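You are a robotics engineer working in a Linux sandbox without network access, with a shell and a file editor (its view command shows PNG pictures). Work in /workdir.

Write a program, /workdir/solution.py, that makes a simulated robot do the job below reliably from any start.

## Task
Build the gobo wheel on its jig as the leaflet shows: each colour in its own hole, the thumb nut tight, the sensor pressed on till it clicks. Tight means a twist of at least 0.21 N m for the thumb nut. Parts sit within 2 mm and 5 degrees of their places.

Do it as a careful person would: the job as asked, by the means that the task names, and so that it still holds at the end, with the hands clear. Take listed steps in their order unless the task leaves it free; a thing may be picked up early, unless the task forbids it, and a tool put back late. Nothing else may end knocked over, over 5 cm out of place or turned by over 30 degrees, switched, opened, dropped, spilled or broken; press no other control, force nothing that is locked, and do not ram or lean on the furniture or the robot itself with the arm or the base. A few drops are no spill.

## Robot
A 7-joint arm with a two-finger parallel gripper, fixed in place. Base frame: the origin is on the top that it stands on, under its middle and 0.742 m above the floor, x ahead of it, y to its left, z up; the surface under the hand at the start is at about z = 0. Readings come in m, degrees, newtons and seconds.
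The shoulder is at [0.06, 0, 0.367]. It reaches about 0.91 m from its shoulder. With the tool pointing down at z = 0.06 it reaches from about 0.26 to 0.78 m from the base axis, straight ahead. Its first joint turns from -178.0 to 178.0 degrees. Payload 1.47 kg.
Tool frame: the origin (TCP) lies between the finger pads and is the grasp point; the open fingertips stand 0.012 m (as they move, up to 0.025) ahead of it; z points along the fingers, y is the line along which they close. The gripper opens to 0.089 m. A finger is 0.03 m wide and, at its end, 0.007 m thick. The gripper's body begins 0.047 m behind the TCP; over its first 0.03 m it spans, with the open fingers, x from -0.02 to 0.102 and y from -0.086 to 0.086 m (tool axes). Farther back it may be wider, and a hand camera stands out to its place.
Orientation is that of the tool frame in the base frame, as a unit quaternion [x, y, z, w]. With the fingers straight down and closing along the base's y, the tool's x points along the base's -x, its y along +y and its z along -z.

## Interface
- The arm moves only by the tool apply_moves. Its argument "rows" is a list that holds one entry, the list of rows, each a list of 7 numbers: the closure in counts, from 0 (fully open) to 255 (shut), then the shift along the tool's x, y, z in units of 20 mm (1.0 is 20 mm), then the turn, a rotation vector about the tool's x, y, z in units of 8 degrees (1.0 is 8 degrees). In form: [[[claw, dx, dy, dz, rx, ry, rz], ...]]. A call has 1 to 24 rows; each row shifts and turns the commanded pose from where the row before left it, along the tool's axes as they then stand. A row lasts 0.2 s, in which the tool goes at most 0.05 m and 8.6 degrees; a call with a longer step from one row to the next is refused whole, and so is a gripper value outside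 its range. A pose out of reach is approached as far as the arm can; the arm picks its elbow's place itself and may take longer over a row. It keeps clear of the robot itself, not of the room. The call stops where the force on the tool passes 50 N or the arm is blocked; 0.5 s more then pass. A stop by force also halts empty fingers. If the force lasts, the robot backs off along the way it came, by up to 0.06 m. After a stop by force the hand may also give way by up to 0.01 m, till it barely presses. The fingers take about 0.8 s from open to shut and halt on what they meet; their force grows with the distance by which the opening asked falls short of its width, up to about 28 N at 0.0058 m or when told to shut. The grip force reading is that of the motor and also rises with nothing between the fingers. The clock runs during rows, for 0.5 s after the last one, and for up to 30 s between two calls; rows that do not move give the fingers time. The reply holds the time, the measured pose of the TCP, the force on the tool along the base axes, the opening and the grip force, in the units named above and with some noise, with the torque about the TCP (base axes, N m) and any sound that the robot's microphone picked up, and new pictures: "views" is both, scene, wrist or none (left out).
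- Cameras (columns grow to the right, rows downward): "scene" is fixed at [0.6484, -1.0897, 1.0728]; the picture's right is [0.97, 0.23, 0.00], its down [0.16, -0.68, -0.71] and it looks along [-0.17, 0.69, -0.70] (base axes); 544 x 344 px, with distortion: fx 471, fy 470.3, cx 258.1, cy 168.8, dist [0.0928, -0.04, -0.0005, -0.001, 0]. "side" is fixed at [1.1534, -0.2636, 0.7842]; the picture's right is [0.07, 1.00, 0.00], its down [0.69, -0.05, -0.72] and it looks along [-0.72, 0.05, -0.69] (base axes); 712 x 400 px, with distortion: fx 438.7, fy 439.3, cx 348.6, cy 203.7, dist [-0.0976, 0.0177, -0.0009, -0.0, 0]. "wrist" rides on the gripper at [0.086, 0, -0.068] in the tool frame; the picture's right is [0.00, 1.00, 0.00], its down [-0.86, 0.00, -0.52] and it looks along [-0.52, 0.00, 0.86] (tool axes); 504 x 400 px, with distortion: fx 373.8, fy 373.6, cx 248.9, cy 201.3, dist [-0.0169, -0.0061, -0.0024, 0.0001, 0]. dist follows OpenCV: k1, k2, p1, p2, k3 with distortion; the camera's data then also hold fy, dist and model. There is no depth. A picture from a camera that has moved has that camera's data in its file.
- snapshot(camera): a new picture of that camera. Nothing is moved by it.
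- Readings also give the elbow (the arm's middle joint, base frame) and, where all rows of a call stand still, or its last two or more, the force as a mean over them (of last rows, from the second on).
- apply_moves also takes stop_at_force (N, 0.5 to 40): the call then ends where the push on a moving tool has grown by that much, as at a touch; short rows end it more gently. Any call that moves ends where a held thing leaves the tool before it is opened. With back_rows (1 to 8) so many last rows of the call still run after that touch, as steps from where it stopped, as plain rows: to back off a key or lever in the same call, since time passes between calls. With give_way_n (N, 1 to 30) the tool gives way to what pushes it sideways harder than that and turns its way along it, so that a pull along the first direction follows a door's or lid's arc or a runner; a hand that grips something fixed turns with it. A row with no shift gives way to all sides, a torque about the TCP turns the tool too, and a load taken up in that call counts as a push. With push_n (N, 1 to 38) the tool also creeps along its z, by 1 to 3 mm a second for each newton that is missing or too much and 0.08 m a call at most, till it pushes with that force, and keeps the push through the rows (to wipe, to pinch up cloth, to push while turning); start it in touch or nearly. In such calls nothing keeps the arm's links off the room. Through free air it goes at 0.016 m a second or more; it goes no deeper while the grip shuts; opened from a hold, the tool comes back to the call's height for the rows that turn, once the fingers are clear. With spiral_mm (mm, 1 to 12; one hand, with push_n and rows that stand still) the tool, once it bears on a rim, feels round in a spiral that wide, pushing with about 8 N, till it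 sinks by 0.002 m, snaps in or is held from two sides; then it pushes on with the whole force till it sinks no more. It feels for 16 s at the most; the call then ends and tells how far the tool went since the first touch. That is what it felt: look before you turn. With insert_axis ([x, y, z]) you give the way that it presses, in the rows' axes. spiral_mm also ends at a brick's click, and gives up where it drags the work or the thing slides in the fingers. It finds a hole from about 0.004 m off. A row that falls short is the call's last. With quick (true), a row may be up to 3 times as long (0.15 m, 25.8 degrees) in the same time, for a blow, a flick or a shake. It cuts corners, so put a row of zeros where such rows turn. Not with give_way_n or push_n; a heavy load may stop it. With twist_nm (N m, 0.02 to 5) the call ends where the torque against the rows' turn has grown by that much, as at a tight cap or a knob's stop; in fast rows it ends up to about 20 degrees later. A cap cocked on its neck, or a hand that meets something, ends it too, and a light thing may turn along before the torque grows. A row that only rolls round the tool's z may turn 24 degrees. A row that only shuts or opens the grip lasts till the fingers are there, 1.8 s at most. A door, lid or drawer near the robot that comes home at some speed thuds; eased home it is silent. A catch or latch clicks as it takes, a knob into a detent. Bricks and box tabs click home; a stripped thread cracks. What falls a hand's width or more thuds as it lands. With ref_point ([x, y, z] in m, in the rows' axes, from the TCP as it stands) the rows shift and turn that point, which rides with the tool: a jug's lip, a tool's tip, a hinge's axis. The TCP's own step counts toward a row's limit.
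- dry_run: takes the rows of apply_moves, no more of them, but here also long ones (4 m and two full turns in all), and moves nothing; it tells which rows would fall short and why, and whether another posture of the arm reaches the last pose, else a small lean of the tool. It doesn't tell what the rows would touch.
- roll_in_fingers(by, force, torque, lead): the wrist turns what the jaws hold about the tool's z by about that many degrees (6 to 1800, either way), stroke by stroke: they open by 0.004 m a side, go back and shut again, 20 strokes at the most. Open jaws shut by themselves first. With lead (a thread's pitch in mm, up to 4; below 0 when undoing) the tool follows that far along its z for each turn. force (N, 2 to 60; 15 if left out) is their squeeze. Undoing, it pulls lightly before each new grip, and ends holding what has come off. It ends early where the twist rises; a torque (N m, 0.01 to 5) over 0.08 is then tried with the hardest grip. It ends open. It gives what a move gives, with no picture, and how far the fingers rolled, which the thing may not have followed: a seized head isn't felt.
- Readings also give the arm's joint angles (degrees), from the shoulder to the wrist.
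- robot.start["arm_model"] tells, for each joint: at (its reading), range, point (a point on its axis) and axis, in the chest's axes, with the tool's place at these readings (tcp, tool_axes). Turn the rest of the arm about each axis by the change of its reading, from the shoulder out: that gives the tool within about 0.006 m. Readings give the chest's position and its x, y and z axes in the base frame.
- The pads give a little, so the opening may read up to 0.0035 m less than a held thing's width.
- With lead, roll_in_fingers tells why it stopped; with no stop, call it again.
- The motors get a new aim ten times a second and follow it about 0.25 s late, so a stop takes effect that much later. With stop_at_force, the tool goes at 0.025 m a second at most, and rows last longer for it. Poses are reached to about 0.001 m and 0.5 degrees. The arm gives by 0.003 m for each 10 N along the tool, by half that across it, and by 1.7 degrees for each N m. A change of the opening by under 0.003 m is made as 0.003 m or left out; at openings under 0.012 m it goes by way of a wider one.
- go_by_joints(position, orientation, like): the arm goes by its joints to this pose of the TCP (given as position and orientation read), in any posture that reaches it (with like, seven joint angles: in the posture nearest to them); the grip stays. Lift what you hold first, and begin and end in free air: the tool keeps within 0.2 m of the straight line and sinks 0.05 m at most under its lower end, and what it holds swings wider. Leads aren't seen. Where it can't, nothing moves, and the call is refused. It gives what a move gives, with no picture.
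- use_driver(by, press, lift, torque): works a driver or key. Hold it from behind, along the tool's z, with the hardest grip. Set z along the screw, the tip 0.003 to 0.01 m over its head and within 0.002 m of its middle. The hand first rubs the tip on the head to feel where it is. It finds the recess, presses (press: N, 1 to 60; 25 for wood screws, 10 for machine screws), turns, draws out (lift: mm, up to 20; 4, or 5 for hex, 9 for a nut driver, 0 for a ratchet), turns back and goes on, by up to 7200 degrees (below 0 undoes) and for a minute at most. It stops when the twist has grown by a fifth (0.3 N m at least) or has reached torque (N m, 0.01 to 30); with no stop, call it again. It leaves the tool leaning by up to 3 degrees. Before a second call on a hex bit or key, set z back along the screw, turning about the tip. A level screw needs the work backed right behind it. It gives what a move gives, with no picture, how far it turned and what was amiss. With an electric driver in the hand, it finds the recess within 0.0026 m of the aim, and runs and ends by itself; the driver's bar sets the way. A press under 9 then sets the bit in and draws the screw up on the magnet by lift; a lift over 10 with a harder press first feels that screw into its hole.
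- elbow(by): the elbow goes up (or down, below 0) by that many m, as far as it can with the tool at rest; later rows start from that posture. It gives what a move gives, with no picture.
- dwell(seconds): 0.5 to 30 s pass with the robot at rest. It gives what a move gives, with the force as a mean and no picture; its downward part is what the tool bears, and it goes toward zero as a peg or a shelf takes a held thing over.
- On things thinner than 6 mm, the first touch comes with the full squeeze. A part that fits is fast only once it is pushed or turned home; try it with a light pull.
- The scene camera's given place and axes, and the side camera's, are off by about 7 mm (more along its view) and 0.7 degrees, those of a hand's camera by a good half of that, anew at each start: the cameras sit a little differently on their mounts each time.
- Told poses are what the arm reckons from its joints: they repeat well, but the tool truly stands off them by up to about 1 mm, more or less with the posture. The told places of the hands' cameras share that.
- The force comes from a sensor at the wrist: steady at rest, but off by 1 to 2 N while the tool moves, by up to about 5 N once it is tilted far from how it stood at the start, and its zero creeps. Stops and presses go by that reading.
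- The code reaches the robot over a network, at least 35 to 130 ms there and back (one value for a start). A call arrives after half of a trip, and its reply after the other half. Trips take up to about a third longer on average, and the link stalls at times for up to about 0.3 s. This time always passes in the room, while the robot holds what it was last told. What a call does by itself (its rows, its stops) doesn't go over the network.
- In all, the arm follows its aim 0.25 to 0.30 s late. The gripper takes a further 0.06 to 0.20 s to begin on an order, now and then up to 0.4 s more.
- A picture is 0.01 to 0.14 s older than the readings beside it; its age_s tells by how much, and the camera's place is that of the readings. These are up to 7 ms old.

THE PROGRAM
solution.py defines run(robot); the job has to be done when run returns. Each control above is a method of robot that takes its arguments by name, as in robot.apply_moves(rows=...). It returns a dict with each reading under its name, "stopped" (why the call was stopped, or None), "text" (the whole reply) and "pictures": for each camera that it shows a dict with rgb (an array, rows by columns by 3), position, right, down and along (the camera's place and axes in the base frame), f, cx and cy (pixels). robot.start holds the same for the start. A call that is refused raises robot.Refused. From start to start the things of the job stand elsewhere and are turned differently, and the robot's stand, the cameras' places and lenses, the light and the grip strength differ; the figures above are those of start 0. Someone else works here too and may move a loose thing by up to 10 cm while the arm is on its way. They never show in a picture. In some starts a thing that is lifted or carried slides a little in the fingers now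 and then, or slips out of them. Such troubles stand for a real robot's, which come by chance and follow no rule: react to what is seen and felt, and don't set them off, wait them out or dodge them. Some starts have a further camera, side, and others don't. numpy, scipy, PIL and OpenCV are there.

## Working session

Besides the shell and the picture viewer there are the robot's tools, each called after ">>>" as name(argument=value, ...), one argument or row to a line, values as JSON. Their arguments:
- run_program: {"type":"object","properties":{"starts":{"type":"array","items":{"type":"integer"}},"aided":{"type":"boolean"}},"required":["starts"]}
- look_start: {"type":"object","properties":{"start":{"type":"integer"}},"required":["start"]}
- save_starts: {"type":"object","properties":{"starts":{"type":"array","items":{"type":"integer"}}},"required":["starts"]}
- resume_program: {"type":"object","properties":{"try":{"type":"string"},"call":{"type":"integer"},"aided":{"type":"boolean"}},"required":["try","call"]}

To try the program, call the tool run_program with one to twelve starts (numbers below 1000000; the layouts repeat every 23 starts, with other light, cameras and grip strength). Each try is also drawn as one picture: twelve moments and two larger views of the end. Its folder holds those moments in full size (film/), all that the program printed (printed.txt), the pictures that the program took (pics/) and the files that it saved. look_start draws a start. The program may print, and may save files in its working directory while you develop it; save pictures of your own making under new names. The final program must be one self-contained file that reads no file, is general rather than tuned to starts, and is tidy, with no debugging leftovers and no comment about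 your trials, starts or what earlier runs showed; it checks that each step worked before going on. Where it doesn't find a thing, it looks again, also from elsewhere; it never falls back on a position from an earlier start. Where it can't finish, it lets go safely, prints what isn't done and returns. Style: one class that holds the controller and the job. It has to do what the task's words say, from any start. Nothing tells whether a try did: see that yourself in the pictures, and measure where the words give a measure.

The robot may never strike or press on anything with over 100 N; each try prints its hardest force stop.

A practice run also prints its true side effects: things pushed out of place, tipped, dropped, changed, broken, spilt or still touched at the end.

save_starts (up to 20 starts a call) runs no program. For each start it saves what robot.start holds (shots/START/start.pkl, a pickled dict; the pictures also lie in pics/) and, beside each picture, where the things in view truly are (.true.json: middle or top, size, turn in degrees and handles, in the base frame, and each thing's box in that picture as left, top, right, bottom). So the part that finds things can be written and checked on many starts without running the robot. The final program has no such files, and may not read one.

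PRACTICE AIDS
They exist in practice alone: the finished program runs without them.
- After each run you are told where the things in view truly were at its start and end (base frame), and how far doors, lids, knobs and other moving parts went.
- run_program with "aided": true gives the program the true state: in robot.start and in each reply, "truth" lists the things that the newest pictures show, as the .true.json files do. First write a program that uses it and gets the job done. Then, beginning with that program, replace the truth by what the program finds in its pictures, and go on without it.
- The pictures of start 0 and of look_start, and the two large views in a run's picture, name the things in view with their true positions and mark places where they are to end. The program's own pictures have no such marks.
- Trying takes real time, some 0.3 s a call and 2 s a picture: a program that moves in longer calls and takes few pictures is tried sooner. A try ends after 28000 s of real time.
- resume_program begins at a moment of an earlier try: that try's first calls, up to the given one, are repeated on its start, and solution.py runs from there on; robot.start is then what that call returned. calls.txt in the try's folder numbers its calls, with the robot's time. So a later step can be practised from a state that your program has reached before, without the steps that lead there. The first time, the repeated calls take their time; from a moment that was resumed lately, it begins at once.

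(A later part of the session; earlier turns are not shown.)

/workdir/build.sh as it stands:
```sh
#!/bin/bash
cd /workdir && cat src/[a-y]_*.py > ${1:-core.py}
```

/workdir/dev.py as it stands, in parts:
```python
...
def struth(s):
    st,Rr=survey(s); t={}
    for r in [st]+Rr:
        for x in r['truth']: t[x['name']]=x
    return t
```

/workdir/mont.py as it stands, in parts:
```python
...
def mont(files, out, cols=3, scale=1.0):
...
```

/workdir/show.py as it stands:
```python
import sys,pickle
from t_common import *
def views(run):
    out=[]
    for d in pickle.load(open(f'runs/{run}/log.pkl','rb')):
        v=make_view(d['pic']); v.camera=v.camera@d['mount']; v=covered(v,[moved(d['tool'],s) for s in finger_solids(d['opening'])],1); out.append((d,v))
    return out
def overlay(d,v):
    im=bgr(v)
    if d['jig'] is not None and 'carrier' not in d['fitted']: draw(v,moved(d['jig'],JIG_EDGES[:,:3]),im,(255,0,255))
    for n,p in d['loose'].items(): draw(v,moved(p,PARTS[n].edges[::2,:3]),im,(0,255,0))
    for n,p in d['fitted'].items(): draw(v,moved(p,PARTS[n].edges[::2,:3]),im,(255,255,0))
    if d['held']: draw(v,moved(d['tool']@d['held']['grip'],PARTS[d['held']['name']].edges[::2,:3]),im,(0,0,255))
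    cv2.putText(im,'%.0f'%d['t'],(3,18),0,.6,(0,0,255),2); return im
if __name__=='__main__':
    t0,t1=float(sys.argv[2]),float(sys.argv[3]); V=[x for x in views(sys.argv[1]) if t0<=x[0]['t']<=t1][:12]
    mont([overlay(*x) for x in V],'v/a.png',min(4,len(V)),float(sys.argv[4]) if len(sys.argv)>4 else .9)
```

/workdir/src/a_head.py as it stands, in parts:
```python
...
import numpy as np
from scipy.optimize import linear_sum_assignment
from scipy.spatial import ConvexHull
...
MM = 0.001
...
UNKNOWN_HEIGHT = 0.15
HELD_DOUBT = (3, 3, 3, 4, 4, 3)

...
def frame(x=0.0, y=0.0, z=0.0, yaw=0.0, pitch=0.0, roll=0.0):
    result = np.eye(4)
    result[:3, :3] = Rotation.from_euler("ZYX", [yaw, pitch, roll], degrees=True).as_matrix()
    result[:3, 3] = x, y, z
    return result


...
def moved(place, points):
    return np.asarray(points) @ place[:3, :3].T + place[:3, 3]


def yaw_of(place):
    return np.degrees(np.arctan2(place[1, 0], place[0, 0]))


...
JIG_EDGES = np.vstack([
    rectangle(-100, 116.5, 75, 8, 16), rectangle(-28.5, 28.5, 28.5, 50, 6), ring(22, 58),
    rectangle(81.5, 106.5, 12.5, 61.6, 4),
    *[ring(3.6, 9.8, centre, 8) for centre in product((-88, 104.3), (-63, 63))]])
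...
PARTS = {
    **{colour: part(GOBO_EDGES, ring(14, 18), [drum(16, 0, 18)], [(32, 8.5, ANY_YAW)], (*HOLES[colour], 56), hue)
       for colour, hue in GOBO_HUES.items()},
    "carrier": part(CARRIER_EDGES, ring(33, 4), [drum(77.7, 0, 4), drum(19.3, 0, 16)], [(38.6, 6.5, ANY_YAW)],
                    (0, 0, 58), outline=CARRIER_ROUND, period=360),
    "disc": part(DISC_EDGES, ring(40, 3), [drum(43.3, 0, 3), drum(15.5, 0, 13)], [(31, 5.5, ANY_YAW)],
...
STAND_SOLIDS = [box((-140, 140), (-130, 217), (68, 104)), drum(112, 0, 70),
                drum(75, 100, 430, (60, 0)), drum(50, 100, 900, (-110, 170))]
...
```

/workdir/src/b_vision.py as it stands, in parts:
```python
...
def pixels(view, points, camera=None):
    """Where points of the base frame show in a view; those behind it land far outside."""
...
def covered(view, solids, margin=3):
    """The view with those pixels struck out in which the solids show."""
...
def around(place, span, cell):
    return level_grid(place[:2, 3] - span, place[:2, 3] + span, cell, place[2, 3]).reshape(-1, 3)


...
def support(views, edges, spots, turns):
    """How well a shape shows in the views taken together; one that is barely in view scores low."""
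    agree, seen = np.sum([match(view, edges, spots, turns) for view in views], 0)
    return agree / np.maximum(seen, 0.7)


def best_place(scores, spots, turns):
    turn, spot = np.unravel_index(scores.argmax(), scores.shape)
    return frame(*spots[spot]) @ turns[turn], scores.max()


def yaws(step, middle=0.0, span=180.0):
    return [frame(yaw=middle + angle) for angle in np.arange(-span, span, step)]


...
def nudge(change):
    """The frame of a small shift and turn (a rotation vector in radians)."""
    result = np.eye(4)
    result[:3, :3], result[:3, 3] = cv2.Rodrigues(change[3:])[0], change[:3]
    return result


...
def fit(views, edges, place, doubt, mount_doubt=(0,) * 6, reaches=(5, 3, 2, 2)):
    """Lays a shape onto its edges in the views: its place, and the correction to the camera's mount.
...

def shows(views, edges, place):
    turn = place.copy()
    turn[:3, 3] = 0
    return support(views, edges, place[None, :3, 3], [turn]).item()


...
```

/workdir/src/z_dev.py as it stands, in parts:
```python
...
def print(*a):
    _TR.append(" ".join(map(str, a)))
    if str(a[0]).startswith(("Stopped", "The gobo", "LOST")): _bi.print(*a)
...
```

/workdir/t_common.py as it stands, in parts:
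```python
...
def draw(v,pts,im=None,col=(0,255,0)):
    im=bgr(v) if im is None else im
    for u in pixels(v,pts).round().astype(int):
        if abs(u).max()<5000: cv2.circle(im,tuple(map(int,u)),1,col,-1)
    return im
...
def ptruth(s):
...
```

```bash
cd /workdir && tail -25 runs/012_start1/trace.txt | cut -c1-220; echo ------; tail -32 runs/012_start2/trace.txt | cut -c1-220; echo -----; tail -40 runs/012_start3/trace.txt | cut -c1-220
```

```text
 251.9 find_parts [view] -> {'white'}  cpu1.5
 256.7 feel (324.2 147.8 33.4 y30.0 t0.0 tw1) -> False (323.7 147.8 33.3 y29.7 t0.1 tw0) F[0.2, -0.1, -0.2] o48.4 cpu0.0
 259.4 note_grip white 0.0320 <324.2 147.8 0.0 y0.0 t0.0> -> True {name=white width=0.0320 grip=<0.6 1.0 33.3 y30.0 t0.2> seen=<0.3 1.1 33.7 y30.0 t0.3>} o32.4 cpu0.1
 260.9 take_up white -> {pose=(324.6 147.8 33.4 y30.0 t0.0 tw1) width=0.0320 opening=0.0480 direct=True cost=0.0001}  cpu3.4
 264.2 travel (342.3 406.7 106.3 y107.6 t0.1 tw52) (342.3 406.7 89.3 y107.6 t0.1 tw52) -> True q[175, -53, -116, 118, -62, 54, -13] cpu0.1
 265.1 check_grip view -> True {name=white width=0.0320 grip=<0.3 0.9 33.9 y30.0 t0.2> seen=<0.1 1.0 34.3 y30.0 t0.3>} o32.4 cpu0.1
 265.1 follow_carrier view -> None <-1.0 -2.7 58.0 y1.6 t0.0> cpu0.0
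 267.8 feel (340.9 411.5 86.9 y107.6 t0.1 tw52) 4 -> False (340.8 411.6 88.4 y107.7 t0.2 tw52) F[-0.4, -0.4, 1.6] o32.4 foot-1.5 cpu0.0
 267.8 lower_onto_seat white -> True  cpu0.3
 270.4 let_go -> <341.6 412.4 54.5 y77.6 t0.2>  cpu0.0
   FIT white <0.0 -0.3 0.0 y170.1 t0.0> free <0.1 -0.0 -0.3 y170.1 t0.7> shows 0.85 0.85
 271.2 sits_right white <341.6 412.4 54.5 y77.6 t0.2> -> True  cpu0.1
 271.2 travel (80.5 413.2 153.3 y40.0 t-12.0 tw-47) (61.4 397.1 36.0 y40.0 t-12.0 tw-50) -> False q[173, -56, -110, 117, -65, 59, -11] cpu0.1
 271.2 travel (83.1 409.5 153.3 y30.0 t-12.0 tw-57) (61.5 397.0 36.0 y30.0 t-12.0 tw-60) -> False q[173, -56, -110, 117, -65, 59, -11] cpu0.1
 271.2 travel (77.3 416.3 153.3 y50.0 t-12.0 tw-38) (61.3 397.2 36.0 y50.0 t-12.0 tw-40) -> False q[173, -56, -110, 117, -65, 59, -11] cpu0.1
 271.2 travel (85.0 405.4 153.3 y20.0 t-12.0 tw-66) (61.5 396.9 36.0 y20.0 t-12.0 tw-70) -> False q[173, -56, -110, 117, -65, 59, -11] cpu0.1
 271.2 travel (83.1 409.5 153.3 y210.0 t12.0 tw123) (61.5 397.0 36.0 y210.0 t12.0 tw120) -> False q[173, -56, -110, 117, -65, 59, -11] cpu0.1
 271.2 travel (85.0 405.4 153.3 y200.0 t12.0 tw114) (61.5 396.9 36.0 y200.0 t12.0 tw110) -> False q[173, -56, -110, 117, -65, 59, -11] cpu0.1
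 271.2 travel (80.5 413.2 153.3 y220.0 t12.0 tw133) (61.4 397.1 36.0 y220.0 t12.0 tw130) -> False q[173, -56, -110, 117, -65, 59, -11] cpu0.1
 271.2 travel (73.6 418.9 153.3 y60.0 t-12.0 tw-28) (61.2 397.3 36.0 y60.0 t-12.0 tw-30) -> False q[173, -56, -110, 117, -65, 59, -11] cpu0.1
 271.2 travel (80.5 413.2 153.3 y40.0 t-12.0 tw-47) (61.4 397.1 36.0 y40.0 t-12.0 tw-50) -> False q[173, -56, -110, 117, -65, 59, -11] cpu0.1
 271.2 travel (83.1 409.5 153.3 y30.0 t-12.0 tw-57) (61.5 397.0 36.0 y30.0 t-12.0 tw-60) -> False q[173, -56, -110, 117, -65, 59, -11] cpu0.1
 271.2 travel (77.3 416.3 153.3 y50.0 t-12.0 tw-38) (61.3 397.2 36.0 y50.0 t-12.0 tw-40) -> False q[173, -56, -110, 117, -65, 59, -11] cpu0.1
 271.2 travel (86.2 401.0 153.3 y10.0 t-12.0 tw-76) (61.6 396.7 36.0 y10.0 t-12.0 tw-80) -> False q[173, -56, -110, 117, -65, 59, -11] cpu0.1
Stopped: red is out of reach. Not done: red, pink, blue, yellow, purple, disc, collar, nut, sensor.
------
 552.9 take_up nut -> {pose=(454.0 -226.7 29.0 y280.0 t0.0 tw-50) width=0.0292 opening=0.0452 direct=True cost=0.3097}  cpu1.6
 556.4 travel (429.1 -60.4 144.9 y-10.9 t0.0 tw-2) (429.1 -60.4 125.9 y-10.9 t0.0 tw-2) -> True q[-34, 3, 25, 149, -3, 28, 3] cpu0.2
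 557.2 check_grip view -> True {name=nut width=0.0292 grip=<0.1 0.2 28.8 y-80.3 t0.3> seen=<1.3 0.1 27.8 y-80.3 t0.5>} o30.0 cpu0.1
 559.5 feel (428.9 -60.5 131.8 y-10.9 t-0.0 tw-2) 4 -> True (429.1 -60.6 135.5 y-10.7 t-0.1 tw-1) F[-0.3, -0.1, 0.4] o28.9 foot9.7 cpu0.0
 559.5 lower_onto_seat nut -> True  cpu0.4
   STOPPED the twist at the wrist rose to the torque asked for 723.4
nut the twist at the wrist rose to the torque asked for 0.1253
 725.7 let_go -> <429.4 -60.9 96.5 y57.4 t1.2>  cpu0.0
   FIT nut <-0.7 -0.3 0.0 y97.9 t0.0> free <0.5 0.1 1.5 y97.9 t0.8> shows 0.95 0.96
 726.5 sits_right nut <429.4 -60.9 96.5 y57.4 t1.2> -> True  cpu0.1
 728.8 travel (520.4 52.8 157.8 y386.3 t0.0 tw20) (520.4 52.8 37.8 y386.3 t0.0 tw20) -> True q[1, 15, 6, 130, -2, 36, -18] cpu0.0
 729.6 find_parts [view] -> {'sensor'}  cpu0.3
 732.2 travel (519.0 53.7 73.8 y29.7 t0.0 tw23) (519.0 53.7 37.8 y29.7 t0.0 tw23) -> True q[1, 27, 5, 130, -5, 23, -19] cpu0.0
 733.0 find_parts [view] -> {'sensor'}  cpu0.3
 736.4 feel (518.9 53.0 37.8 y30.8 t0.0 tw24) -> False (519.0 53.3 37.3 y30.9 t0.1 tw24) F[0.0, 0.0, -0.8] o36.3 cpu0.0
 738.5 note_grip sensor 0.0195 <518.9 53.0 0.0 y-59.2 t0.0> -> True {name=sensor width=0.0195 grip=<-2.6 0.1 37.3 y89.5 t0.1> seen=<-2.4 0.4 38.2 y89.4 t1.7>} o20.0 cpu0.1
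 740.0 take_up sensor -> {pose=(519.0 53.7 37.8 y29.7 t0.0 tw23) width=0.0195 opening=0.0355 direct=True cost=0.4882}  cpu1.0
 742.8 travel (502.0 -119.7 113.3 y48.9 t0.1 tw64) (502.0 -119.7 99.3 y48.9 t0.1 tw64) -> True q[-18, 20, 2, 131, -2, 29, -63] cpu0.2
 743.7 check_grip view -> True {name=sensor width=0.0195 grip=<-17.2 0.3 45.4 y89.2 t36.8> seen=<-16.5 0.6 46.1 y89.2 t38.7>} o20.0 cpu0.1
 747.3 feel (527.0 -90.3 86.0 y48.5 t-36.8 tw59) 4 -> True (526.8 -89.7 93.0 y48.7 t-36.9 tw60) F[0.4, 1.5, 1.2] o20.0 foot5.0 cpu0.0
 749.0 check_grip view -> True {name=sensor width=0.0195 grip=<-3.4 0.3 59.5 y89.7 t44.9> seen=<-2.6 0.6 60.0 y89.7 t46.8>} o20.0 cpu0.1
 751.8 feel (528.8 -87.5 99.7 y49.1 t-44.9 tw60) 4 -> False (529.2 -87.3 99.8 y49.3 t-44.8 tw60) F[0.7, 1.2, 0.5] o20.0 foot-2.1 cpu0.0
 751.8 lower_onto_seat sensor -> True  cpu0.5
 754.8 let_go -> <500.4 -120.9 59.9 y-40.9 t0.6>  cpu0.0
   FIT sensor <0.0 0.8 0.0 y3.0 t0.0> free <-0.5 1.1 -0.5 y4.5 t1.4> shows 0.02 0.04
 755.6 sits_right sensor <500.4 -120.9 59.9 y-40.9 t0.6> -> True  cpu0.0
 760.3 feel (501.0 -121.0 104.5 y49.3 t0.0 tw65) 4 -> False (501.0 -120.4 104.3 y49.3 t-0.0 tw65) F[0.0, 0.5, -0.5] o0.0 cpu0.0
press 15 [-9.6, 2.8, 21.0] None 0.0944
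press 25 [-11.9, 3.7, 25.6] None 0.0943
press 32 [-14.9, 4.3, 32.7] None 0.0943
press 38 [-17.2, 5.1, 37.5] None 0.0943
The gobo wheel is built.
-----
 207.5 find_parts [view] -> {'white', 'purple'}  cpu1.5
 215.8 travel (346.7 142.1 69.4 y130.0 t0.0 tw104) (346.7 142.1 33.4 y130.0 t0.0 tw104) -> True q[4, 13, 18, 158, -22, 11, -88] cpu0.1
 216.6 find_parts [view] -> {'white'}  cpu1.6
 216.6 take_up white -> None  cpu3.7
 224.0 travel (342.9 146.2 153.4 y320.0 t0.0 tw-67) (342.9 146.2 33.4 y320.0 t0.0 tw-67) -> True q[-7, -10, 36, 159, 12, 29, 58] cpu0.1
 224.9 find_parts [view] -> {'white', 'purple'}  cpu1.6
 233.1 travel (346.6 142.3 69.4 y130.0 t0.0 tw104) (346.6 142.3 33.4 y130.0 t0.0 tw104) -> True q[2, 13, 19, 158, -24, 11, -86] cpu0.1
 233.9 find_parts [view] -> {'white'}  cpu1.5
 233.9 take_up white -> None  cpu3.6
 241.2 travel (342.8 146.1 153.4 y320.0 t0.0 tw-67) (342.8 146.1 33.4 y320.0 t0.0 tw-67) -> True q[-9, -10, 39, 159, 13, 29, 58] cpu0.1
 242.0 find_parts [view] -> {'white', 'purple'}  cpu1.7
 250.4 travel (346.4 142.4 69.4 y130.0 t0.0 tw104) (346.4 142.4 33.4 y130.0 t0.0 tw104) -> True q[0, 14, 20, 158, -26, 11, -85] cpu0.1
 251.2 find_parts [view] -> {'white'}  cpu1.4
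 251.2 take_up white -> None  cpu3.6
 258.3 travel (342.6 146.2 153.4 y320.0 t0.0 tw-67) (342.6 146.2 33.4 y320.0 t0.0 tw-67) -> True q[-10, -10, 40, 159, 14, 29, 58] cpu0.1
 259.1 find_parts [view] -> {'white', 'purple'}  cpu1.6
 267.3 travel (346.6 142.2 69.4 y130.0 t0.0 tw104) (346.6 142.2 33.4 y130.0 t0.0 tw104) -> True q[-1, 14, 21, 157, -27, 11, -84] cpu0.1
 268.1 find_parts [view] -> {'white'}  cpu1.0
 268.1 take_up white -> None  cpu3.1
 274.9 travel (342.4 146.1 153.4 y320.0 t0.0 tw-67) (342.4 146.1 33.4 y320.0 t0.0 tw-67) -> True q[-13, -11, 43, 160, 15, 29, 57] cpu0.1
 275.7 find_parts [view] -> {'white', 'purple'}  cpu1.5
 283.9 travel (346.7 142.2 69.4 y130.0 t0.0 tw104) (346.7 142.2 33.4 y130.0 t0.0 tw104) -> True q[-2, 14, 22, 157, -28, 11, -83] cpu0.1
 284.7 find_parts [view] -> {'white'}  cpu1.3
 284.7 take_up white -> None  cpu3.4
 291.8 travel (342.7 146.3 153.4 y320.0 t0.0 tw-67) (342.7 146.3 33.4 y320.0 t0.0 tw-67) -> True q[-14, -11, 45, 159, 16, 29, 56] cpu0.1
 292.6 find_parts [view] -> {'white', 'purple'}  cpu1.5
 300.8 travel (346.5 142.1 69.4 y130.0 t0.0 tw104) (346.5 142.1 33.4 y130.0 t0.0 tw104) -> True q[-3, 14, 22, 157, -29, 11, -83] cpu0.1
 301.6 find_parts [view] -> {'white'}  cpu1.3
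 301.6 take_up white -> None  cpu3.4
 308.7 travel (342.5 146.2 153.4 y320.0 t0.0 tw-67) (342.5 146.2 33.4 y320.0 t0.0 tw-67) -> True q[-16, -11, 46, 159, 17, 29, 55] cpu0.1
 309.5 find_parts [view] -> {'white', 'purple'}  cpu1.5
 317.7 travel (346.5 142.4 69.4 y130.0 t0.0 tw104) (346.5 142.4 33.4 y130.0 t0.0 tw104) -> True q[-4, 14, 24, 157, -30, 12, -82] cpu0.1
 318.5 find_parts [view] -> {'white'}  cpu1.7
 318.5 take_up white -> None  cpu3.8
 326.0 travel (342.6 146.3 153.4 y320.0 t0.0 tw-67) (342.6 146.3 33.4 y320.0 t0.0 tw-67) -> True q[-17, -11, 48, 159, 17, 30, 55] cpu0.1
 326.8 find_parts [view] -> {'white', 'purple'}  cpu1.7
 335.2 travel (346.8 142.2 69.4 y130.0 t0.0 tw104) (346.8 142.2 33.4 y130.0 t0.0 tw104) -> True q[-8, 15, 27, 157, -34, 12, -79] cpu0.1
 336.0 find_parts [view] -> {'white'}  cpu1.5
 336.0 take_up white -> None  cpu3.9
Stopped: white could not be gripped. Not done: white, red, pink, blue, yellow, purple, disc, collar, nut, sensor.
```

```bash
cd /workdir && python3 show.py 012_start0 773 800 0.8 && cp v/a.png v/b.png && python3 show.py 012_start2 728 760 0.8; grep -h "study_table" -A1 runs/012_start*/trace.txt | cut -c1-250; grep -h "follow_carrier\|FIT" runs/012_start[13]/trace.txt | cut -c1-200
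```

```text
  79.9 study_table -> None jig <404.9 -96.2 0.0 y-50.1 t0.0> mount [-0.9051 -0.642   0.0438] [ 0.2506 -0.124  -0.0249] white [217.6396 215.2209 200.657 ]
carrier<267.5 28.9 0.0 y-31.2 t0.0> orange<456.0 20.5 0.0 y0.0 t0.0> green<706.7 -456.0 0.0 y0.0 t0.0> white<422.2 -245.8 0.0 y0.0 t0.0> red<485.7 -336.7 0.0 y0.0 t0.0> pink<580.7 -54.2 0.0 y0.0 t0.0> blue<603.6 -248.8 0.0 y0.0 t0.0> yellow<527.9 -38
--
  87.1 study_table -> None jig <289.3 421.6 0.0 y-92.4 t0.0> mount [0.0455 1.1941 1.3779] [-0.1543  0.2038  0.3212] white [200.9583 193.0336 181.8939]
carrier<202.0 660.1 0.0 y-19.0 t0.0> orange<430.9 430.5 0.0 y0.0 t0.0> green<370.3 75.8 0.0 y0.0 t0.0> white<325.0 145.4 0.0 y0.0 t0.0> red<60.7 396.6 0.0 y0.0 t0.0> pink<411.8 510.1 0.0 y0.0 t0.0> blue<169.7 472.3 0.0 y0.0 t0.0> yellow<211.9 252.3 0
--
  80.8 study_table -> None jig <429.0 -60.5 0.0 y-40.5 t0.0> mount [-5.2748  1.4756 15.2022] [ 0.1474  0.0313 -0.3302] white [213.9918 205.3845 199.265 ]
carrier<249.9 94.1 0.0 y-13.1 t0.0> orange<655.9 -377.7 0.0 y0.0 t0.0> green<642.1 -175.6 0.0 y0.0 t0.0> white<800.6 -259.9 0.0 y0.0 t0.0> red<626.8 -234.3 0.0 y0.0 t0.0> pink<424.2 67.0 0.0 y0.0 t0.0> blue<574.7 -54.1 0.0 y0.0 t0.0> yellow<592.4 -11
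--
  81.6 study_table -> None jig <400.0 44.0 0.0 y-131.4 t0.0> mount [-2.2704 -0.1029  2.8436] [-0.2122  0.1066 -0.0072] white [218.7962 214.885  212.463 ]
carrier<505.9 262.1 0.0 y-68.3 t0.0> orange<472.7 -40.0 0.0 y0.0 t0.0> green<176.0 -277.4 0.0 y0.0 t0.0> white<348.2 144.0 0.0 y0.0 t0.0> red<374.8 -173.2 0.0 y0.0 t0.0> pink<576.6 -40.0 0.0 y0.0 t0.0> blue<204.2 -3.2 0.0 y0.0 t0.0> yellow<7.5 -212.2
   FIT carrier <1.5 1.1 0.0 y-0.3 t0.0> free <1.5 1.2 0.1 y-0.4 t0.3> shows 0.73 0.72
 187.4 follow_carrier view -> None <-1.0 -0.5 58.0 y-0.4 t0.0> cpu0.0
   FIT orange <0.6 0.7 0.0 y129.8 t0.0> free <0.2 0.9 0.3 y129.8 t0.9> shows 0.90 0.91
 218.0 follow_carrier view -> None <-0.4 -0.6 58.0 y-0.4 t0.0> cpu0.0
 222.8 follow_carrier view -> None <-0.2 -0.4 58.0 y-2.2 t0.0> cpu0.0
   FIT green <1.8 -3.5 0.0 y32.4 t0.0> free <2.1 -3.2 0.1 y32.4 t0.9> shows 0.90 0.91
 265.1 follow_carrier view -> None <-1.0 -2.7 58.0 y1.6 t0.0> cpu0.0
   FIT white <0.0 -0.3 0.0 y170.1 t0.0> free <0.1 -0.0 -0.3 y170.1 t0.7> shows 0.85 0.85
   FIT carrier <1.3 0.5 0.0 y-0.5 t0.0> free <1.0 0.6 0.9 y-0.3 t0.2> shows 0.71 0.69
 164.9 follow_carrier view -> None <-0.7 -2.0 58.0 y-0.3 t0.0> cpu0.0
   FIT orange <0.2 0.5 0.0 y-159.7 t0.0> free <-0.7 0.7 0.9 y-159.7 t0.9> shows 0.86 0.87
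 195.9 follow_carrier view -> None <0.3 -4.1 58.0 y-0.4 t0.0> cpu0.0
   FIT green <-0.8 0.2 0.0 y-70.0 t0.0> free <-1.3 -0.2 0.5 y-70.0 t1.1> shows 0.88 0.88
```

View /workdir/v/b.png

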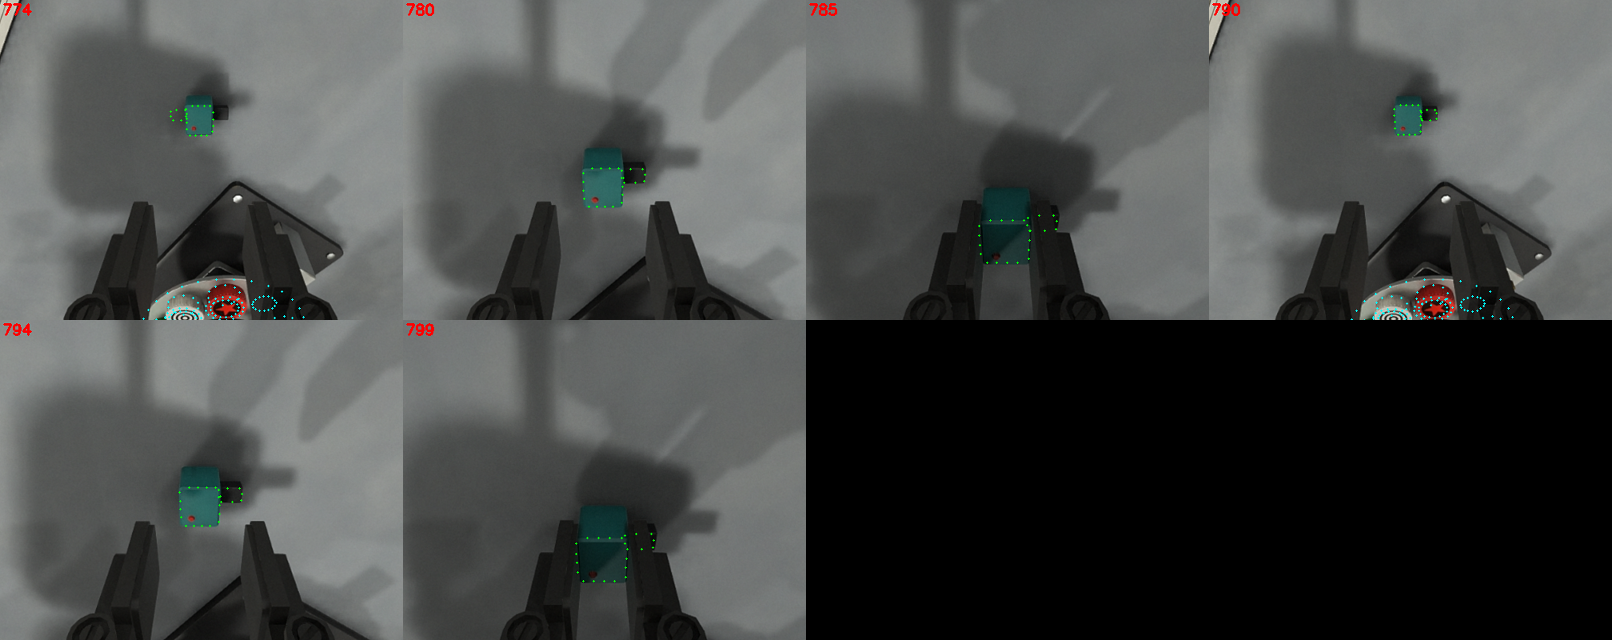

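View /workdir/v/a.png

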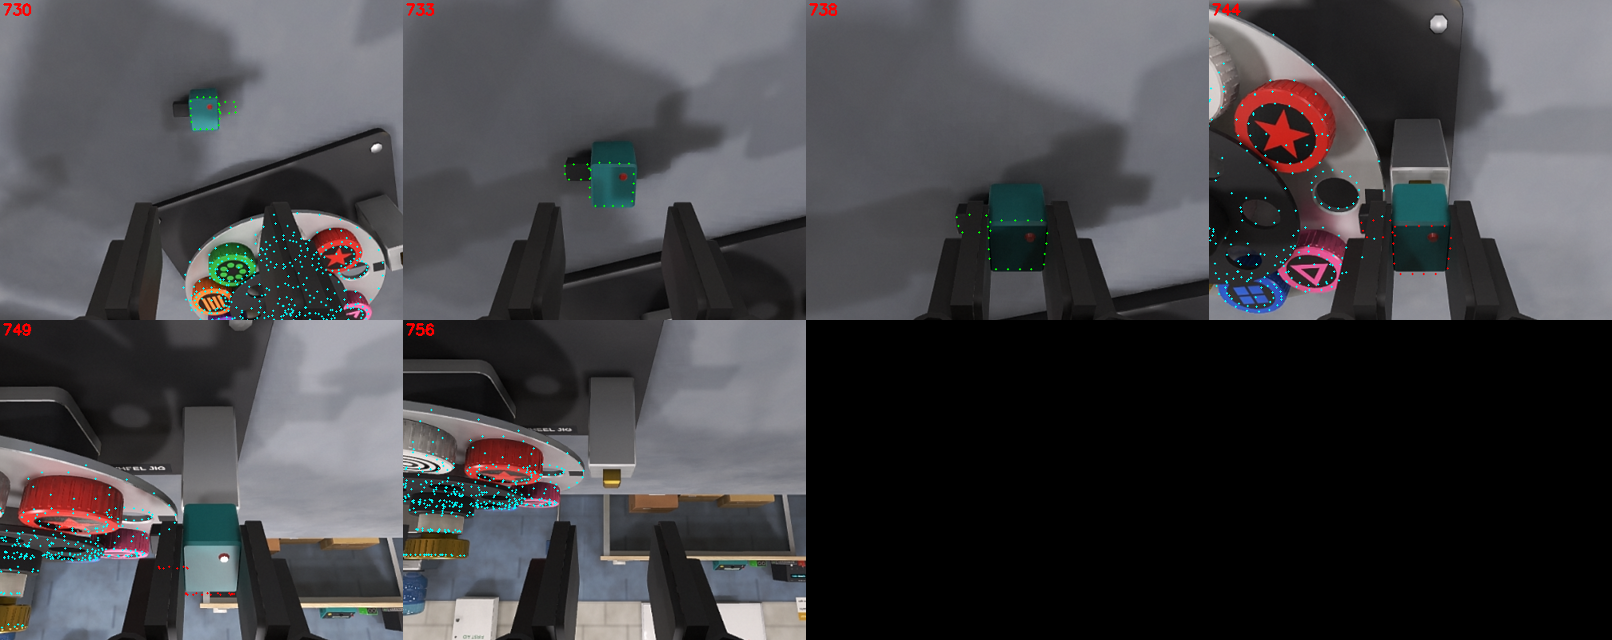

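```bash
cd /workdir && cat t_common.py mont.py; head -30 runs/012_start3/trace.txt | cut -c1-200; python3 show.py 012_start3 55 82 0.9
```

```text
import subprocess; subprocess.run('./build.sh')
from core import *
from dev import survey,struth
from mont import mont
import time,pickle,sys
np.set_printoptions(precision=3,suppress=True,linewidth=200)
def tool(r):
    T=np.eye(4); T[:3,:3]=Rotation.from_quat(r['orientation']).as_matrix(); T[:3,3]=r['position']; return T
def sviews(s):
    st,Rr=survey(s)
    return [covered(make_view(r['pictures']['wrist']),[moved(tool(r),f) for f in finger_solids(r['opening'])]+STAND_SOLIDS) for r in Rr]
def bgr(v): return np.ascontiguousarray(v.rgb[...,::-1].clip(0,255).astype(np.uint8))
def draw(v,pts,im=None,col=(0,255,0)):
    im=bgr(v) if im is None else im
    for u in pixels(v,pts).round().astype(int):
        if abs(u).max()<5000: cv2.circle(im,tuple(map(int,u)),1,col,-1)
    return im
TN={'gobo carrier':'carrier','retaining disc':'disc','nylon collar':'collar','thumb nut':'nut','index sensor':'sensor'}
def ptruth(s):
    o={}
    for n,t in struth(s).items():
        k=TN.get(n,n.split()[0] if n.endswith('gobo') else None)
        if k:
            xy=np.array(t['centre'][:2])
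            if k=='sensor': xy=xy+polar(.0062,t['yaw'])
            o[k]=(xy,t['yaw'])
    return o
def kind(n): return 'gobo' if n in HOLES else n
import sys, cv2, numpy as np
def mont(files, out, cols=3, scale=1.0):
    ims=[cv2.imread(f) if isinstance(f,str) else f for f in files]
    ims=[cv2.resize(i,None,fx=scale,fy=scale,interpolation=cv2.INTER_CUBIC) for i in ims if i is not None]
    h=max(i.shape[0] for i in ims); w=max(i.shape[1] for i in ims)
    rows=(len(ims)+cols-1)//cols
    M=np.zeros((rows*h,cols*w,3),np.uint8)
    for k,i in enumerate(ims):
        r,c=divmod(k,cols); M[r*h:r*h+i.shape[0],c*w:c*w+i.shape[1]]=i
    cv2.imwrite(out,M)
if __name__=='__main__':
    mont(sys.argv[4:],sys.argv[1],int(sys.argv[2]),float(sys.argv[3]))
   4.8 unwind -> None  cpu0.0
   9.9 travel (60.0 -450.0 420.0 y-90.0 t10.0 tw0) -> True q[-56, -16, -30, 118, -9, 66, 7] cpu0.0
  14.1 travel (378.2 -318.2 420.0 y-45.0 t10.0 tw0) -> True q[-34, -14, -10, 119, -3, 65, 2] cpu0.0
  17.6 travel (510.0 0.0 420.0 y0.0 t10.0 tw0) -> True q[-11, -14, 10, 119, 3, 65, -3] cpu0.0
  21.8 travel (378.2 318.2 420.0 y45.0 t10.0 tw0) -> True q[11, -16, 30, 119, 9, 66, -7] cpu0.0
  26.0 travel (60.0 450.0 420.0 y90.0 t10.0 tw0) -> True q[34, -22, 48, 118, 19, 68, -15] cpu0.0
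  28.8 travel (114.0 617.6 420.0 y85.0 t31.0 tw0) -> True q[30, 11, 58, 106, -15, 38, 10] cpu0.0
  32.4 travel (450.2 481.8 420.0 y51.0 t31.0 tw0) -> True q[11, 8, 42, 106, -9, 37, 6] cpu0.0
  36.3 travel (652.9 181.3 420.0 y17.0 t31.0 tw0) -> True q[-6, 6, 24, 107, -4, 36, 3] cpu0.0
  39.9 travel (652.9 -181.3 420.0 y-17.0 t31.0 tw0) -> True q[-23, 6, 6, 107, 0, 36, 0] cpu0.0
  43.5 travel (450.2 -481.8 420.0 y-51.0 t31.0 tw0) -> True q[-40, 6, -12, 107, 2, 36, -1] cpu0.0
  47.2 travel (114.0 -617.6 420.0 y-85.0 t31.0 tw0) -> True q[-57, 7, -30, 107, 6, 37, -4] cpu0.0
  68.2 travel (399.5 61.9 218.7 y-82.9 t15.0 tw-93) (399.5 61.9 218.7 y-82.9 t15.0 tw-93) -> True q[-7, -13, 25, 150, -13, 46, 110] cpu0.1
  72.2 travel (429.1 45.9 217.7 y7.1 t0.0 tw0) (429.1 45.9 217.7 y7.1 t0.0 tw0) -> True q[6, -8, 1, 146, 0, 43, 0] cpu0.0
  76.3 travel (404.3 23.1 218.7 y97.1 t15.0 tw93) (404.3 23.1 218.7 y97.1 t15.0 tw93) -> True q[19, -13, -23, 150, 14, 46, -110] cpu0.0
  80.8 travel (395.7 41.8 154.9 y7.1 t0.0 tw0) (395.7 41.8 154.9 y7.1 t0.0 tw0) -> True q[3, -5, 4, 156, 1, 29, -1] cpu0.0
  81.6 find_parts [11] -> {'red', 'purple', 'orange', 'disc', 'collar', 'pink', 'green', 'carrier', 'nut', 'yellow', 'sensor', 'white', 'blue'}  cpu16.9
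  81.6 study_table -> None jig <400.0 44.0 0.0 y-131.4 t0.0> mount [-2.2704 -0.1029  2.8436] [-0.2122  0.1066 -0.0072] white [218.7962 214.885  212.463 ]
carrier<505.9 262.1 0.0 y-68.3 t0.0> orange<472.7 -40.0 0.0 y0.0 t0.0> green<176.0 -277.4 0.0 y0.0 t0.0> white<348.2 144.0 0.0 y0.0 t0.0> red<374.8 -173.2 0.0 y0.0 t0.0> pink<576.6 -40.0 0.0 y0.0 t0.0
 103.2 travel (505.9 262.1 150.9 y41.7 t0.0 tw11) (505.9 262.1 30.9 y41.7 t0.0 tw11) -> True q[17, 24, 14, 117, -9, 39, -5] cpu0.0
 104.8 find_parts [view] -> {'white', 'carrier'}  cpu2.4
 110.5 travel (505.3 262.8 66.9 y41.7 t0.0 tw11) (505.3 262.8 30.9 y41.7 t0.0 tw11) -> True q[20, 35, 11, 117, -13, 29, -2] cpu0.0
 111.4 find_parts [view] -> {'carrier'}  cpu2.4
 116.8 feel (505.0 262.5 30.9 y41.6 t0.0 tw11) -> False (505.3 262.7 30.5 y41.6 t0.1 tw11) F[-0.3, -0.1, 0.7] o54.8 cpu0.0
 119.6 note_grip carrier 0.0386 <505.0 262.5 0.0 y-68.4 t0.0> -> True {name=carrier width=0.0386 grip=<-0.3 0.2 30.6 y110.1 t0.1> seen=<-0.3 0.2 30.2 y110.0 t0.1>} o39.5 cpu0.1
 121.1 take_up carrier -> {pose=(505.3 262.8 30.9 y41.7 t0.0 tw11) width=0.0386 opening=0.0546 direct=True cost=0.7310}  cpu6.1
 124.4 travel (400.4 44.1 146.6 y-21.3 t0.1 tw-29) (400.4 44.1 88.6 y-21.3 t0.1 tw-29) -> True q[6, -2, 2, 155, 0, 28, 29] cpu0.2
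 125.2 check_grip view -> True {name=carrier width=0.0386 grip=<-0.1 -0.1 30.3 y110.0 t0.1> seen=<0.0 -0.2 29.9 y109.9 t0.1>} o39.5 cpu0.4
 128.2 feel (400.0 43.9 85.3 y-21.4 t0.1 tw-29) 4 -> True (400.3 43.2 130.1 y-21.1 t0.1 tw-28) F[-0.4, -1.0, -1.2] o39.5 foot41.8 cpu0.0
 130.0 check_grip view -> True {name=carrier width=0.0386 grip=<-0.4 -0.3 30.5 y110.0 t0.0> seen=<-0.3 -0.3 30.1 y110.0 t0.1>} o39.5 cpu0.3
```

View /workdir/v/a.png

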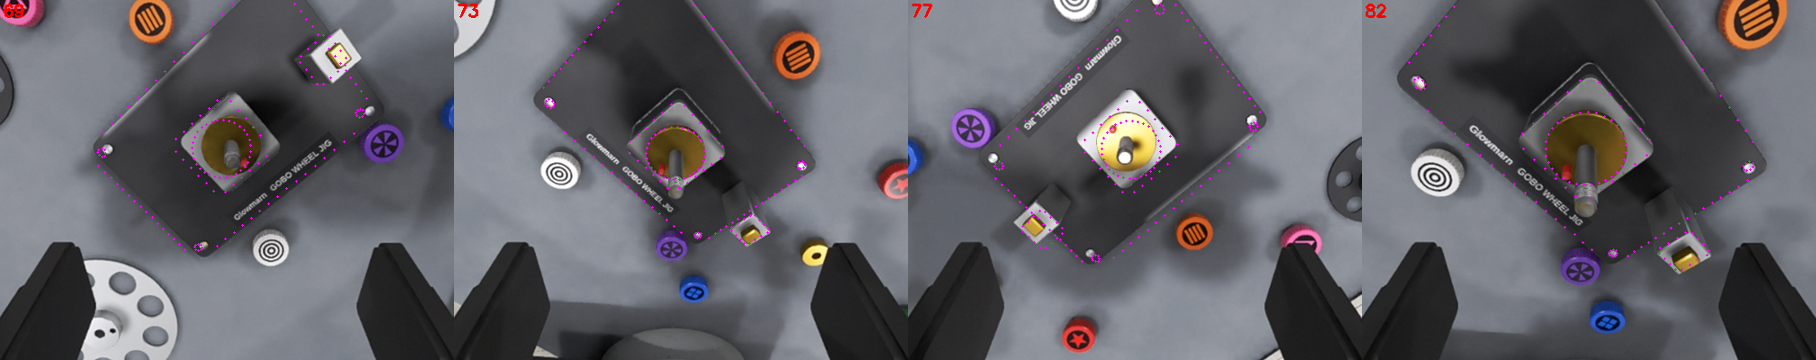

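```bash
cd /workdir && python3 - <<'E'
import re
p='src/b_vision.py'; s=open(p).read()
s=s.replace('''def shows(views, edges, place):''','''def calibrate(views, jig):
    """The jig's exact place and the correction to the camera's mount, from views taken at several yaws."""
    pairs = []
    for view in views:
        spots, turns = around(jig, 0.021, 0.0015), yaws(1.5, yaw_of(jig), 4.5)
        own, _ = best_place(support([view], JIG_EDGES, spots, turns), spots, turns)
        own, _ = fit([view], JIG_EDGES, own, (2, 2, 6, 1, 1, 1))
        pairs.append((view, pixels(view, moved(own, JIG_EDGES[:, :3]))))

    def solution(change):
        scaled = change * np.r_[4, 4, 2, MOUNT_DOUBT] * np.repeat([MM, 1, MM, np.pi / 180], [2, 1, 3, 3])
        return jig @ frame(*scaled[:2], yaw=scaled[2]), nudge(scaled[3:])

    def misses(change):
        place, mount = solution(change)
        points = moved(place, JIG_EDGES[:, :3])
        return np.concatenate([change, *((pixels(view, points, view.camera @ mount) - uv).ravel() / 3
                                         for view, uv in pairs)])

    jig, mount = solution(least_squares(misses, np.zeros(9), loss="soft_l1").x)
    views = [SimpleNamespace(**{**vars(view), "camera": view.camera @ mount}) for view in views]
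    jig, rest = fit(views, JIG_EDGES, jig, (2, 2, 0, 0, 0, 1), MOUNT_DOUBT, reaches=(3, 2, 2))
    return jig, mount @ rest


def shows(views, edges, place):''')
open(p,'w').write(s)
p='src/a_head.py'; s=open(p).read()
s=s.replace("from scipy.optimize import linear_sum_assignment","from scipy.optimize import least_squares, linear_sum_assignment")
s=s.replace("HELD_DOUBT =","MOUNT_DOUBT = (3, 3, 5, 0.5, 0.5, 0.5)\nHELD_DOUBT =")
open(p,'w').write(s)
E
cat > t7.py <<'E'
from show import *
from dev import struth
for s in range(4):
    V=views(f'012_start{s}')
    close=[(d,v) for d,v in V if d['jig'] is not None and not d['loose']]
    t0=time.time()
    jig,mount=calibrate([covered(v,STAND_SOLIDS) for d,v in close],close[0][0]['jig'])
    print(s,len(close),jig[:2,3]*1000,yaw_of(jig),mount[:3,3]*1000,Rotation.from_matrix(mount[:3,:3]).as_rotvec(degrees=True),time.time()-t0)
    for d,v in close: v.camera=v.camera@mount
    print('  shows',[round(shows([v],JIG_EDGES,jig),2) for d,v in close], [ (n,t['centre'],t['yaw']) for n,t in struth(s).items() if 'jig' in n])
    # parts against truth
    T=ptruth(s); out=[]
    for i,(d,v) in enumerate(V):
        if d['loose'] and i+1<len(V) and V[i+1][0]['held'] and not d['held']:
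            n=V[i+1][0]['held']['name']
            for dd,vv in V[i-1:i+2]:
                vv.camera=vv.camera@np.linalg.inv(dd['mount'])@mount
            r=[]
            for dd,vv in V[i-1:i+1]:
                p,_=fit([vv],PARTS[n].outline if n!='sensor' else PARTS[n].edges,frame(*T[n][0],0,T[n][1]),(3,3,0,0,0,2),reaches=(6,4,2,2))
                r.append((dd['tool'][:3,:3].T@np.r_[p[:2,3]-T[n][0],0])[:2]*1000)
            print('   ',n,*r)
    mont([draw(v,moved(jig,JIG_EDGES[:,:3])) for d,v in close],f'v/c{s}.png',4,.9)
E
python3 t7.py
```

```text
0 4 [404.904 -96.236] -50.12226018921435 [-0.912 -0.62   0.037] [ 0.255 -0.13   0.026] 0.28360652923583984
  shows [0.81, 0.81, 0.84, 0.8] []
    carrier [0. 0.] [0. 0.]
    orange [-1.001  0.661] [-0.848  0.239]
    green [0. 0.] [0. 0.]
    white [ 0.084 -0.135] [-0.356 -0.395]
    red [-0.17   0.176] [-0.476  0.528]
    pink [0.14  0.475] [-0.236  1.299]
    blue [-0.042  0.432] [-0.245  1.014]
    yellow [0. 0.] [0. 0.]
    purple [-0.468  0.415] [-0.592  0.698]
    disc [0.855 0.52 ] [-0.535  1.098]
    collar [0.752 0.776] [0.14  0.272]
    nut [-0.658  0.038] [-0.858  0.048]
1 4 [286.753 419.022] -92.71216891095322 [-0.811  4.014  2.664] [-0.232  0.119  0.578] 0.2675652503967285
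  shows [0.83, 0.82, 0.85, 0.8] []
    carrier [-0.231 -0.207] [-0.176  1.373]
    orange [0.029 0.174] [0.867 0.914]
    green [-0.693 -0.32 ] [-0.669  0.393]
    white [-0.369 -0.236] [-0.375  0.51 ]
2 7 [430.946 -62.281] -44.80455057985834 [11.414 -1.627  0.916] [-0.727 -3.34   1.743] 0.5557355880737305
  shows [0.25, 0.36, 0.32, 0.21, 0.13, 0.25, 0.32] []
    carrier [0. 0.] [0. 0.]
    orange [0.5   1.081] [ 0.074 -0.937]
    green [0.12  1.846] [-0.135 -0.812]
    white [0. 0.] [0. 0.]
    red [-0.284  1.693] [-0.566  0.159]
    pink [0.733 0.33 ] [-0.92  1.22]
    blue [0.077 1.148] [-0.364 -0.309]
    yellow [0.324 1.275] [-0.083  1.699]
    purple [0. 0.] [0. 0.]
    disc [-0.483  0.394] [0.209 1.377]
    collar [0.859 1.198] [-0.16  -0.712]
    collar [0. 0.] [0. 0.]
    nut [ 0.65  -0.893] [-0.058 -0.24 ]
    sensor [ 0.105 -1.134] [0. 0.]
3 4 [396.67   43.755] -131.36385952082537 [-2.515  2.518  4.413] [-0.286  0.134 -0.055] 0.31363606452941895
  shows [0.81, 0.8, 0.85, 0.79] []
    carrier [-0.595 -0.103] [-0.864  0.263]
    orange [-1.474 -0.566] [-1.774 -1.191]
    green [-1.692 -0.543] [-1.891 -0.924]
```

```bash
cd /workdir && sed -i "s/and not d\['loose'\]\]/and not d['loose'] and d['t']<100]/" t7.py && python3 t7.py | sed -n '/^2 /,$p' && python3 mont.py v/a.png 1 1 v/c2.png v/c3.png
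```

```text
2 4 [431.975 -61.86 ] -46.14852274290708 [-0.76  -2.715  4.486] [-0.568 -1.145  3.662] 0.30502891540527344
  shows [0.37, 0.35, 0.3, 0.33] []
    carrier [0. 0.] [0. 0.]
    orange [ 0.3   -0.558] [-0.54   0.136]
    green [ 0.955 -0.373] [-0.293  0.715]
    white [0. 0.] [0. 0.]
    red [ 1.16  -0.543] [-1.032  0.2  ]
    pink [0.074 0.248] [ 0.583 -0.314]
    blue [-0.113 -0.373] [-0.434  0.159]
    yellow [ 0.17  -0.401] [-0.479  0.563]
    purple [0. 0.] [0. 0.]
    disc [-1.048 -0.517] [ 1.029 -0.068]
    collar [1.871 0.13 ] [-0.507  0.49 ]
    collar [0. 0.] [0. 0.]
    nut [ 0.844 -0.224] [-0.242  0.532]
    sensor [ 1.413 -0.079] [-0.785 -0.007]
3 4 [396.67   43.755] -131.36385952082537 [-2.515  2.518  4.413] [-0.286  0.134 -0.055] 0.33402013778686523
  shows [0.81, 0.8, 0.85, 0.79] []
    carrier [-0.595 -0.103] [-0.864  0.263]
    orange [-1.474 -0.566] [-1.774 -1.191]
    green [-1.692 -0.543] [-1.891 -0.924]
```

View /workdir/v/a.png

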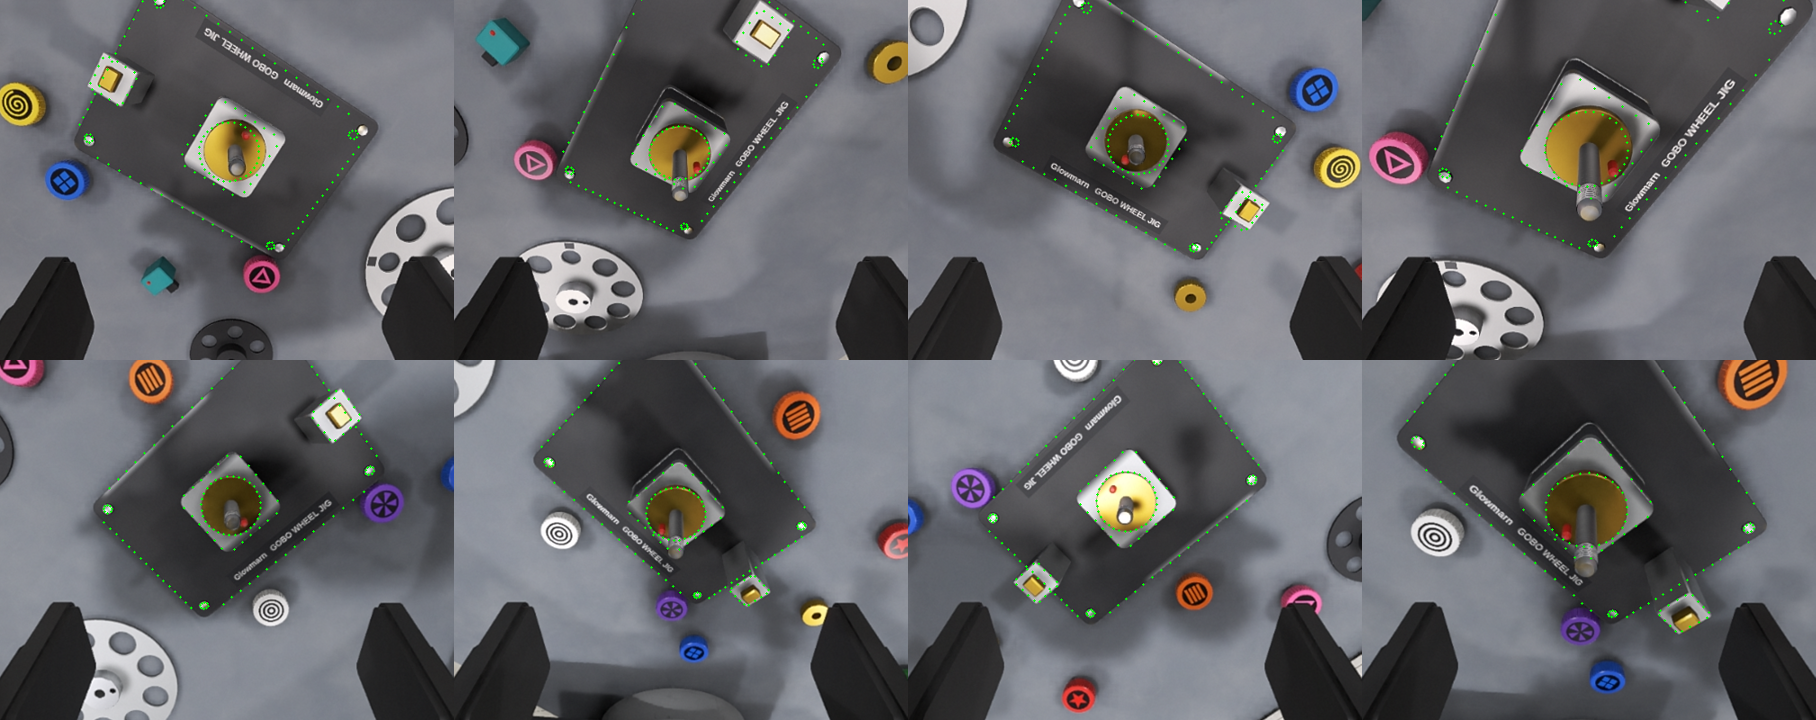

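```bash
cd /workdir && python3 - <<'E'
p='src/b_vision.py'; s=open(p).read()
s=s.replace('''        spots, turns = around(jig, 0.021, 0.0015), yaws(1.5, yaw_of(jig), 4.5)
''','''        spots = np.vstack([around(jig, 0.021, 0.0015) + view.camera[:3, 2] * depth * MM for depth in range(-24, 25, 8)])
        turns = yaws(1.5, yaw_of(jig), 4.5)
''')
open(p,'w').write(s)
p='src/a_head.py'; s=open(p).read()
s=s.replace("MOUNT_DOUBT = (3, 3, 5,","MOUNT_DOUBT = (3, 3, 8,")
open(p,'w').write(s)
E
python3 t7.py
```

```text
0 4 [404.903 -96.239] -50.12249883440134 [-0.904 -0.618  0.038] [ 0.256 -0.131  0.025] 1.0687932968139648
  shows [0.81, 0.81, 0.84, 0.8] []
    carrier [0. 0.] [0. 0.]
    orange [-1.002  0.66 ] [-0.85   0.245]
    green [0. 0.] [0. 0.]
    white [ 0.083 -0.128] [-0.36  -0.389]
    red [-0.174  0.177] [-0.48   0.536]
    pink [0.14  0.483] [-0.235  1.301]
    blue [-0.036  0.43 ] [-0.247  1.018]
    yellow [0. 0.] [0. 0.]
    purple [-0.465  0.407] [-0.593  0.704]
    disc [0.854 0.512] [-0.548  1.098]
    collar [0.763 0.781] [0.122 0.309]
    nut [-0.664  0.044] [-0.858  0.061]
1 4 [286.755 419.024] -92.69256128825685 [-0.834  4.008  2.66 ] [-0.233  0.126  0.559] 1.327240228652954
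  shows [0.83, 0.82, 0.85, 0.8] []
    carrier [-0.211 -0.201] [-0.171  1.382]
    orange [0.015 0.087] [-0.051  1.373]
    green [-0.697 -0.324] [-0.668  0.396]
    white [-0.367 -0.237] [-0.371  0.509]
2 4 [428.963 -60.504] -40.4704254855539 [-5.402  1.529 15.253] [ 0.158  0.064 -0.372] 1.1153790950775146
  shows [0.86, 0.84, 0.89, 0.8] []
    carrier [0. 0.] [0. 0.]
    orange [-1.255  0.077] [-1.864  0.373]
    green [-1.529  0.444] [-1.631  0.807]
    white [0. 0.] [0. 0.]
    red [-1.723  0.336] [-2.256  0.569]
    pink [-0.58   0.139] [-0.752 -0.211]
    blue [-1.311 -0.037] [-1.752 -0.093]
    yellow [-1.681  0.392] [-1.872  0.7  ]
    purple [0. 0.] [0. 0.]
    disc [0.004 0.111] [-0.288  0.333]
    collar [-0.165  0.254] [-0.438  0.497]
    collar [0. 0.] [0. 0.]
    nut [-0.978 -0.071] [-1.453  0.465]
    sensor [-1.393 -0.13 ] [-1.612  0.151]
3 4 [396.664  43.752] -131.36773793689613 [-2.51   2.506  4.41 ] [-0.289  0.132 -0.049] 1.5571658611297607
  shows [0.81, 0.8, 0.85, 0.79] []
    carrier [-0.577 -0.09 ] [-0.86  0.26]
    orange [-1.472 -0.56 ] [-1.766 -1.191]
    green [-1.685 -0.545] [-1.879 -0.923]
```

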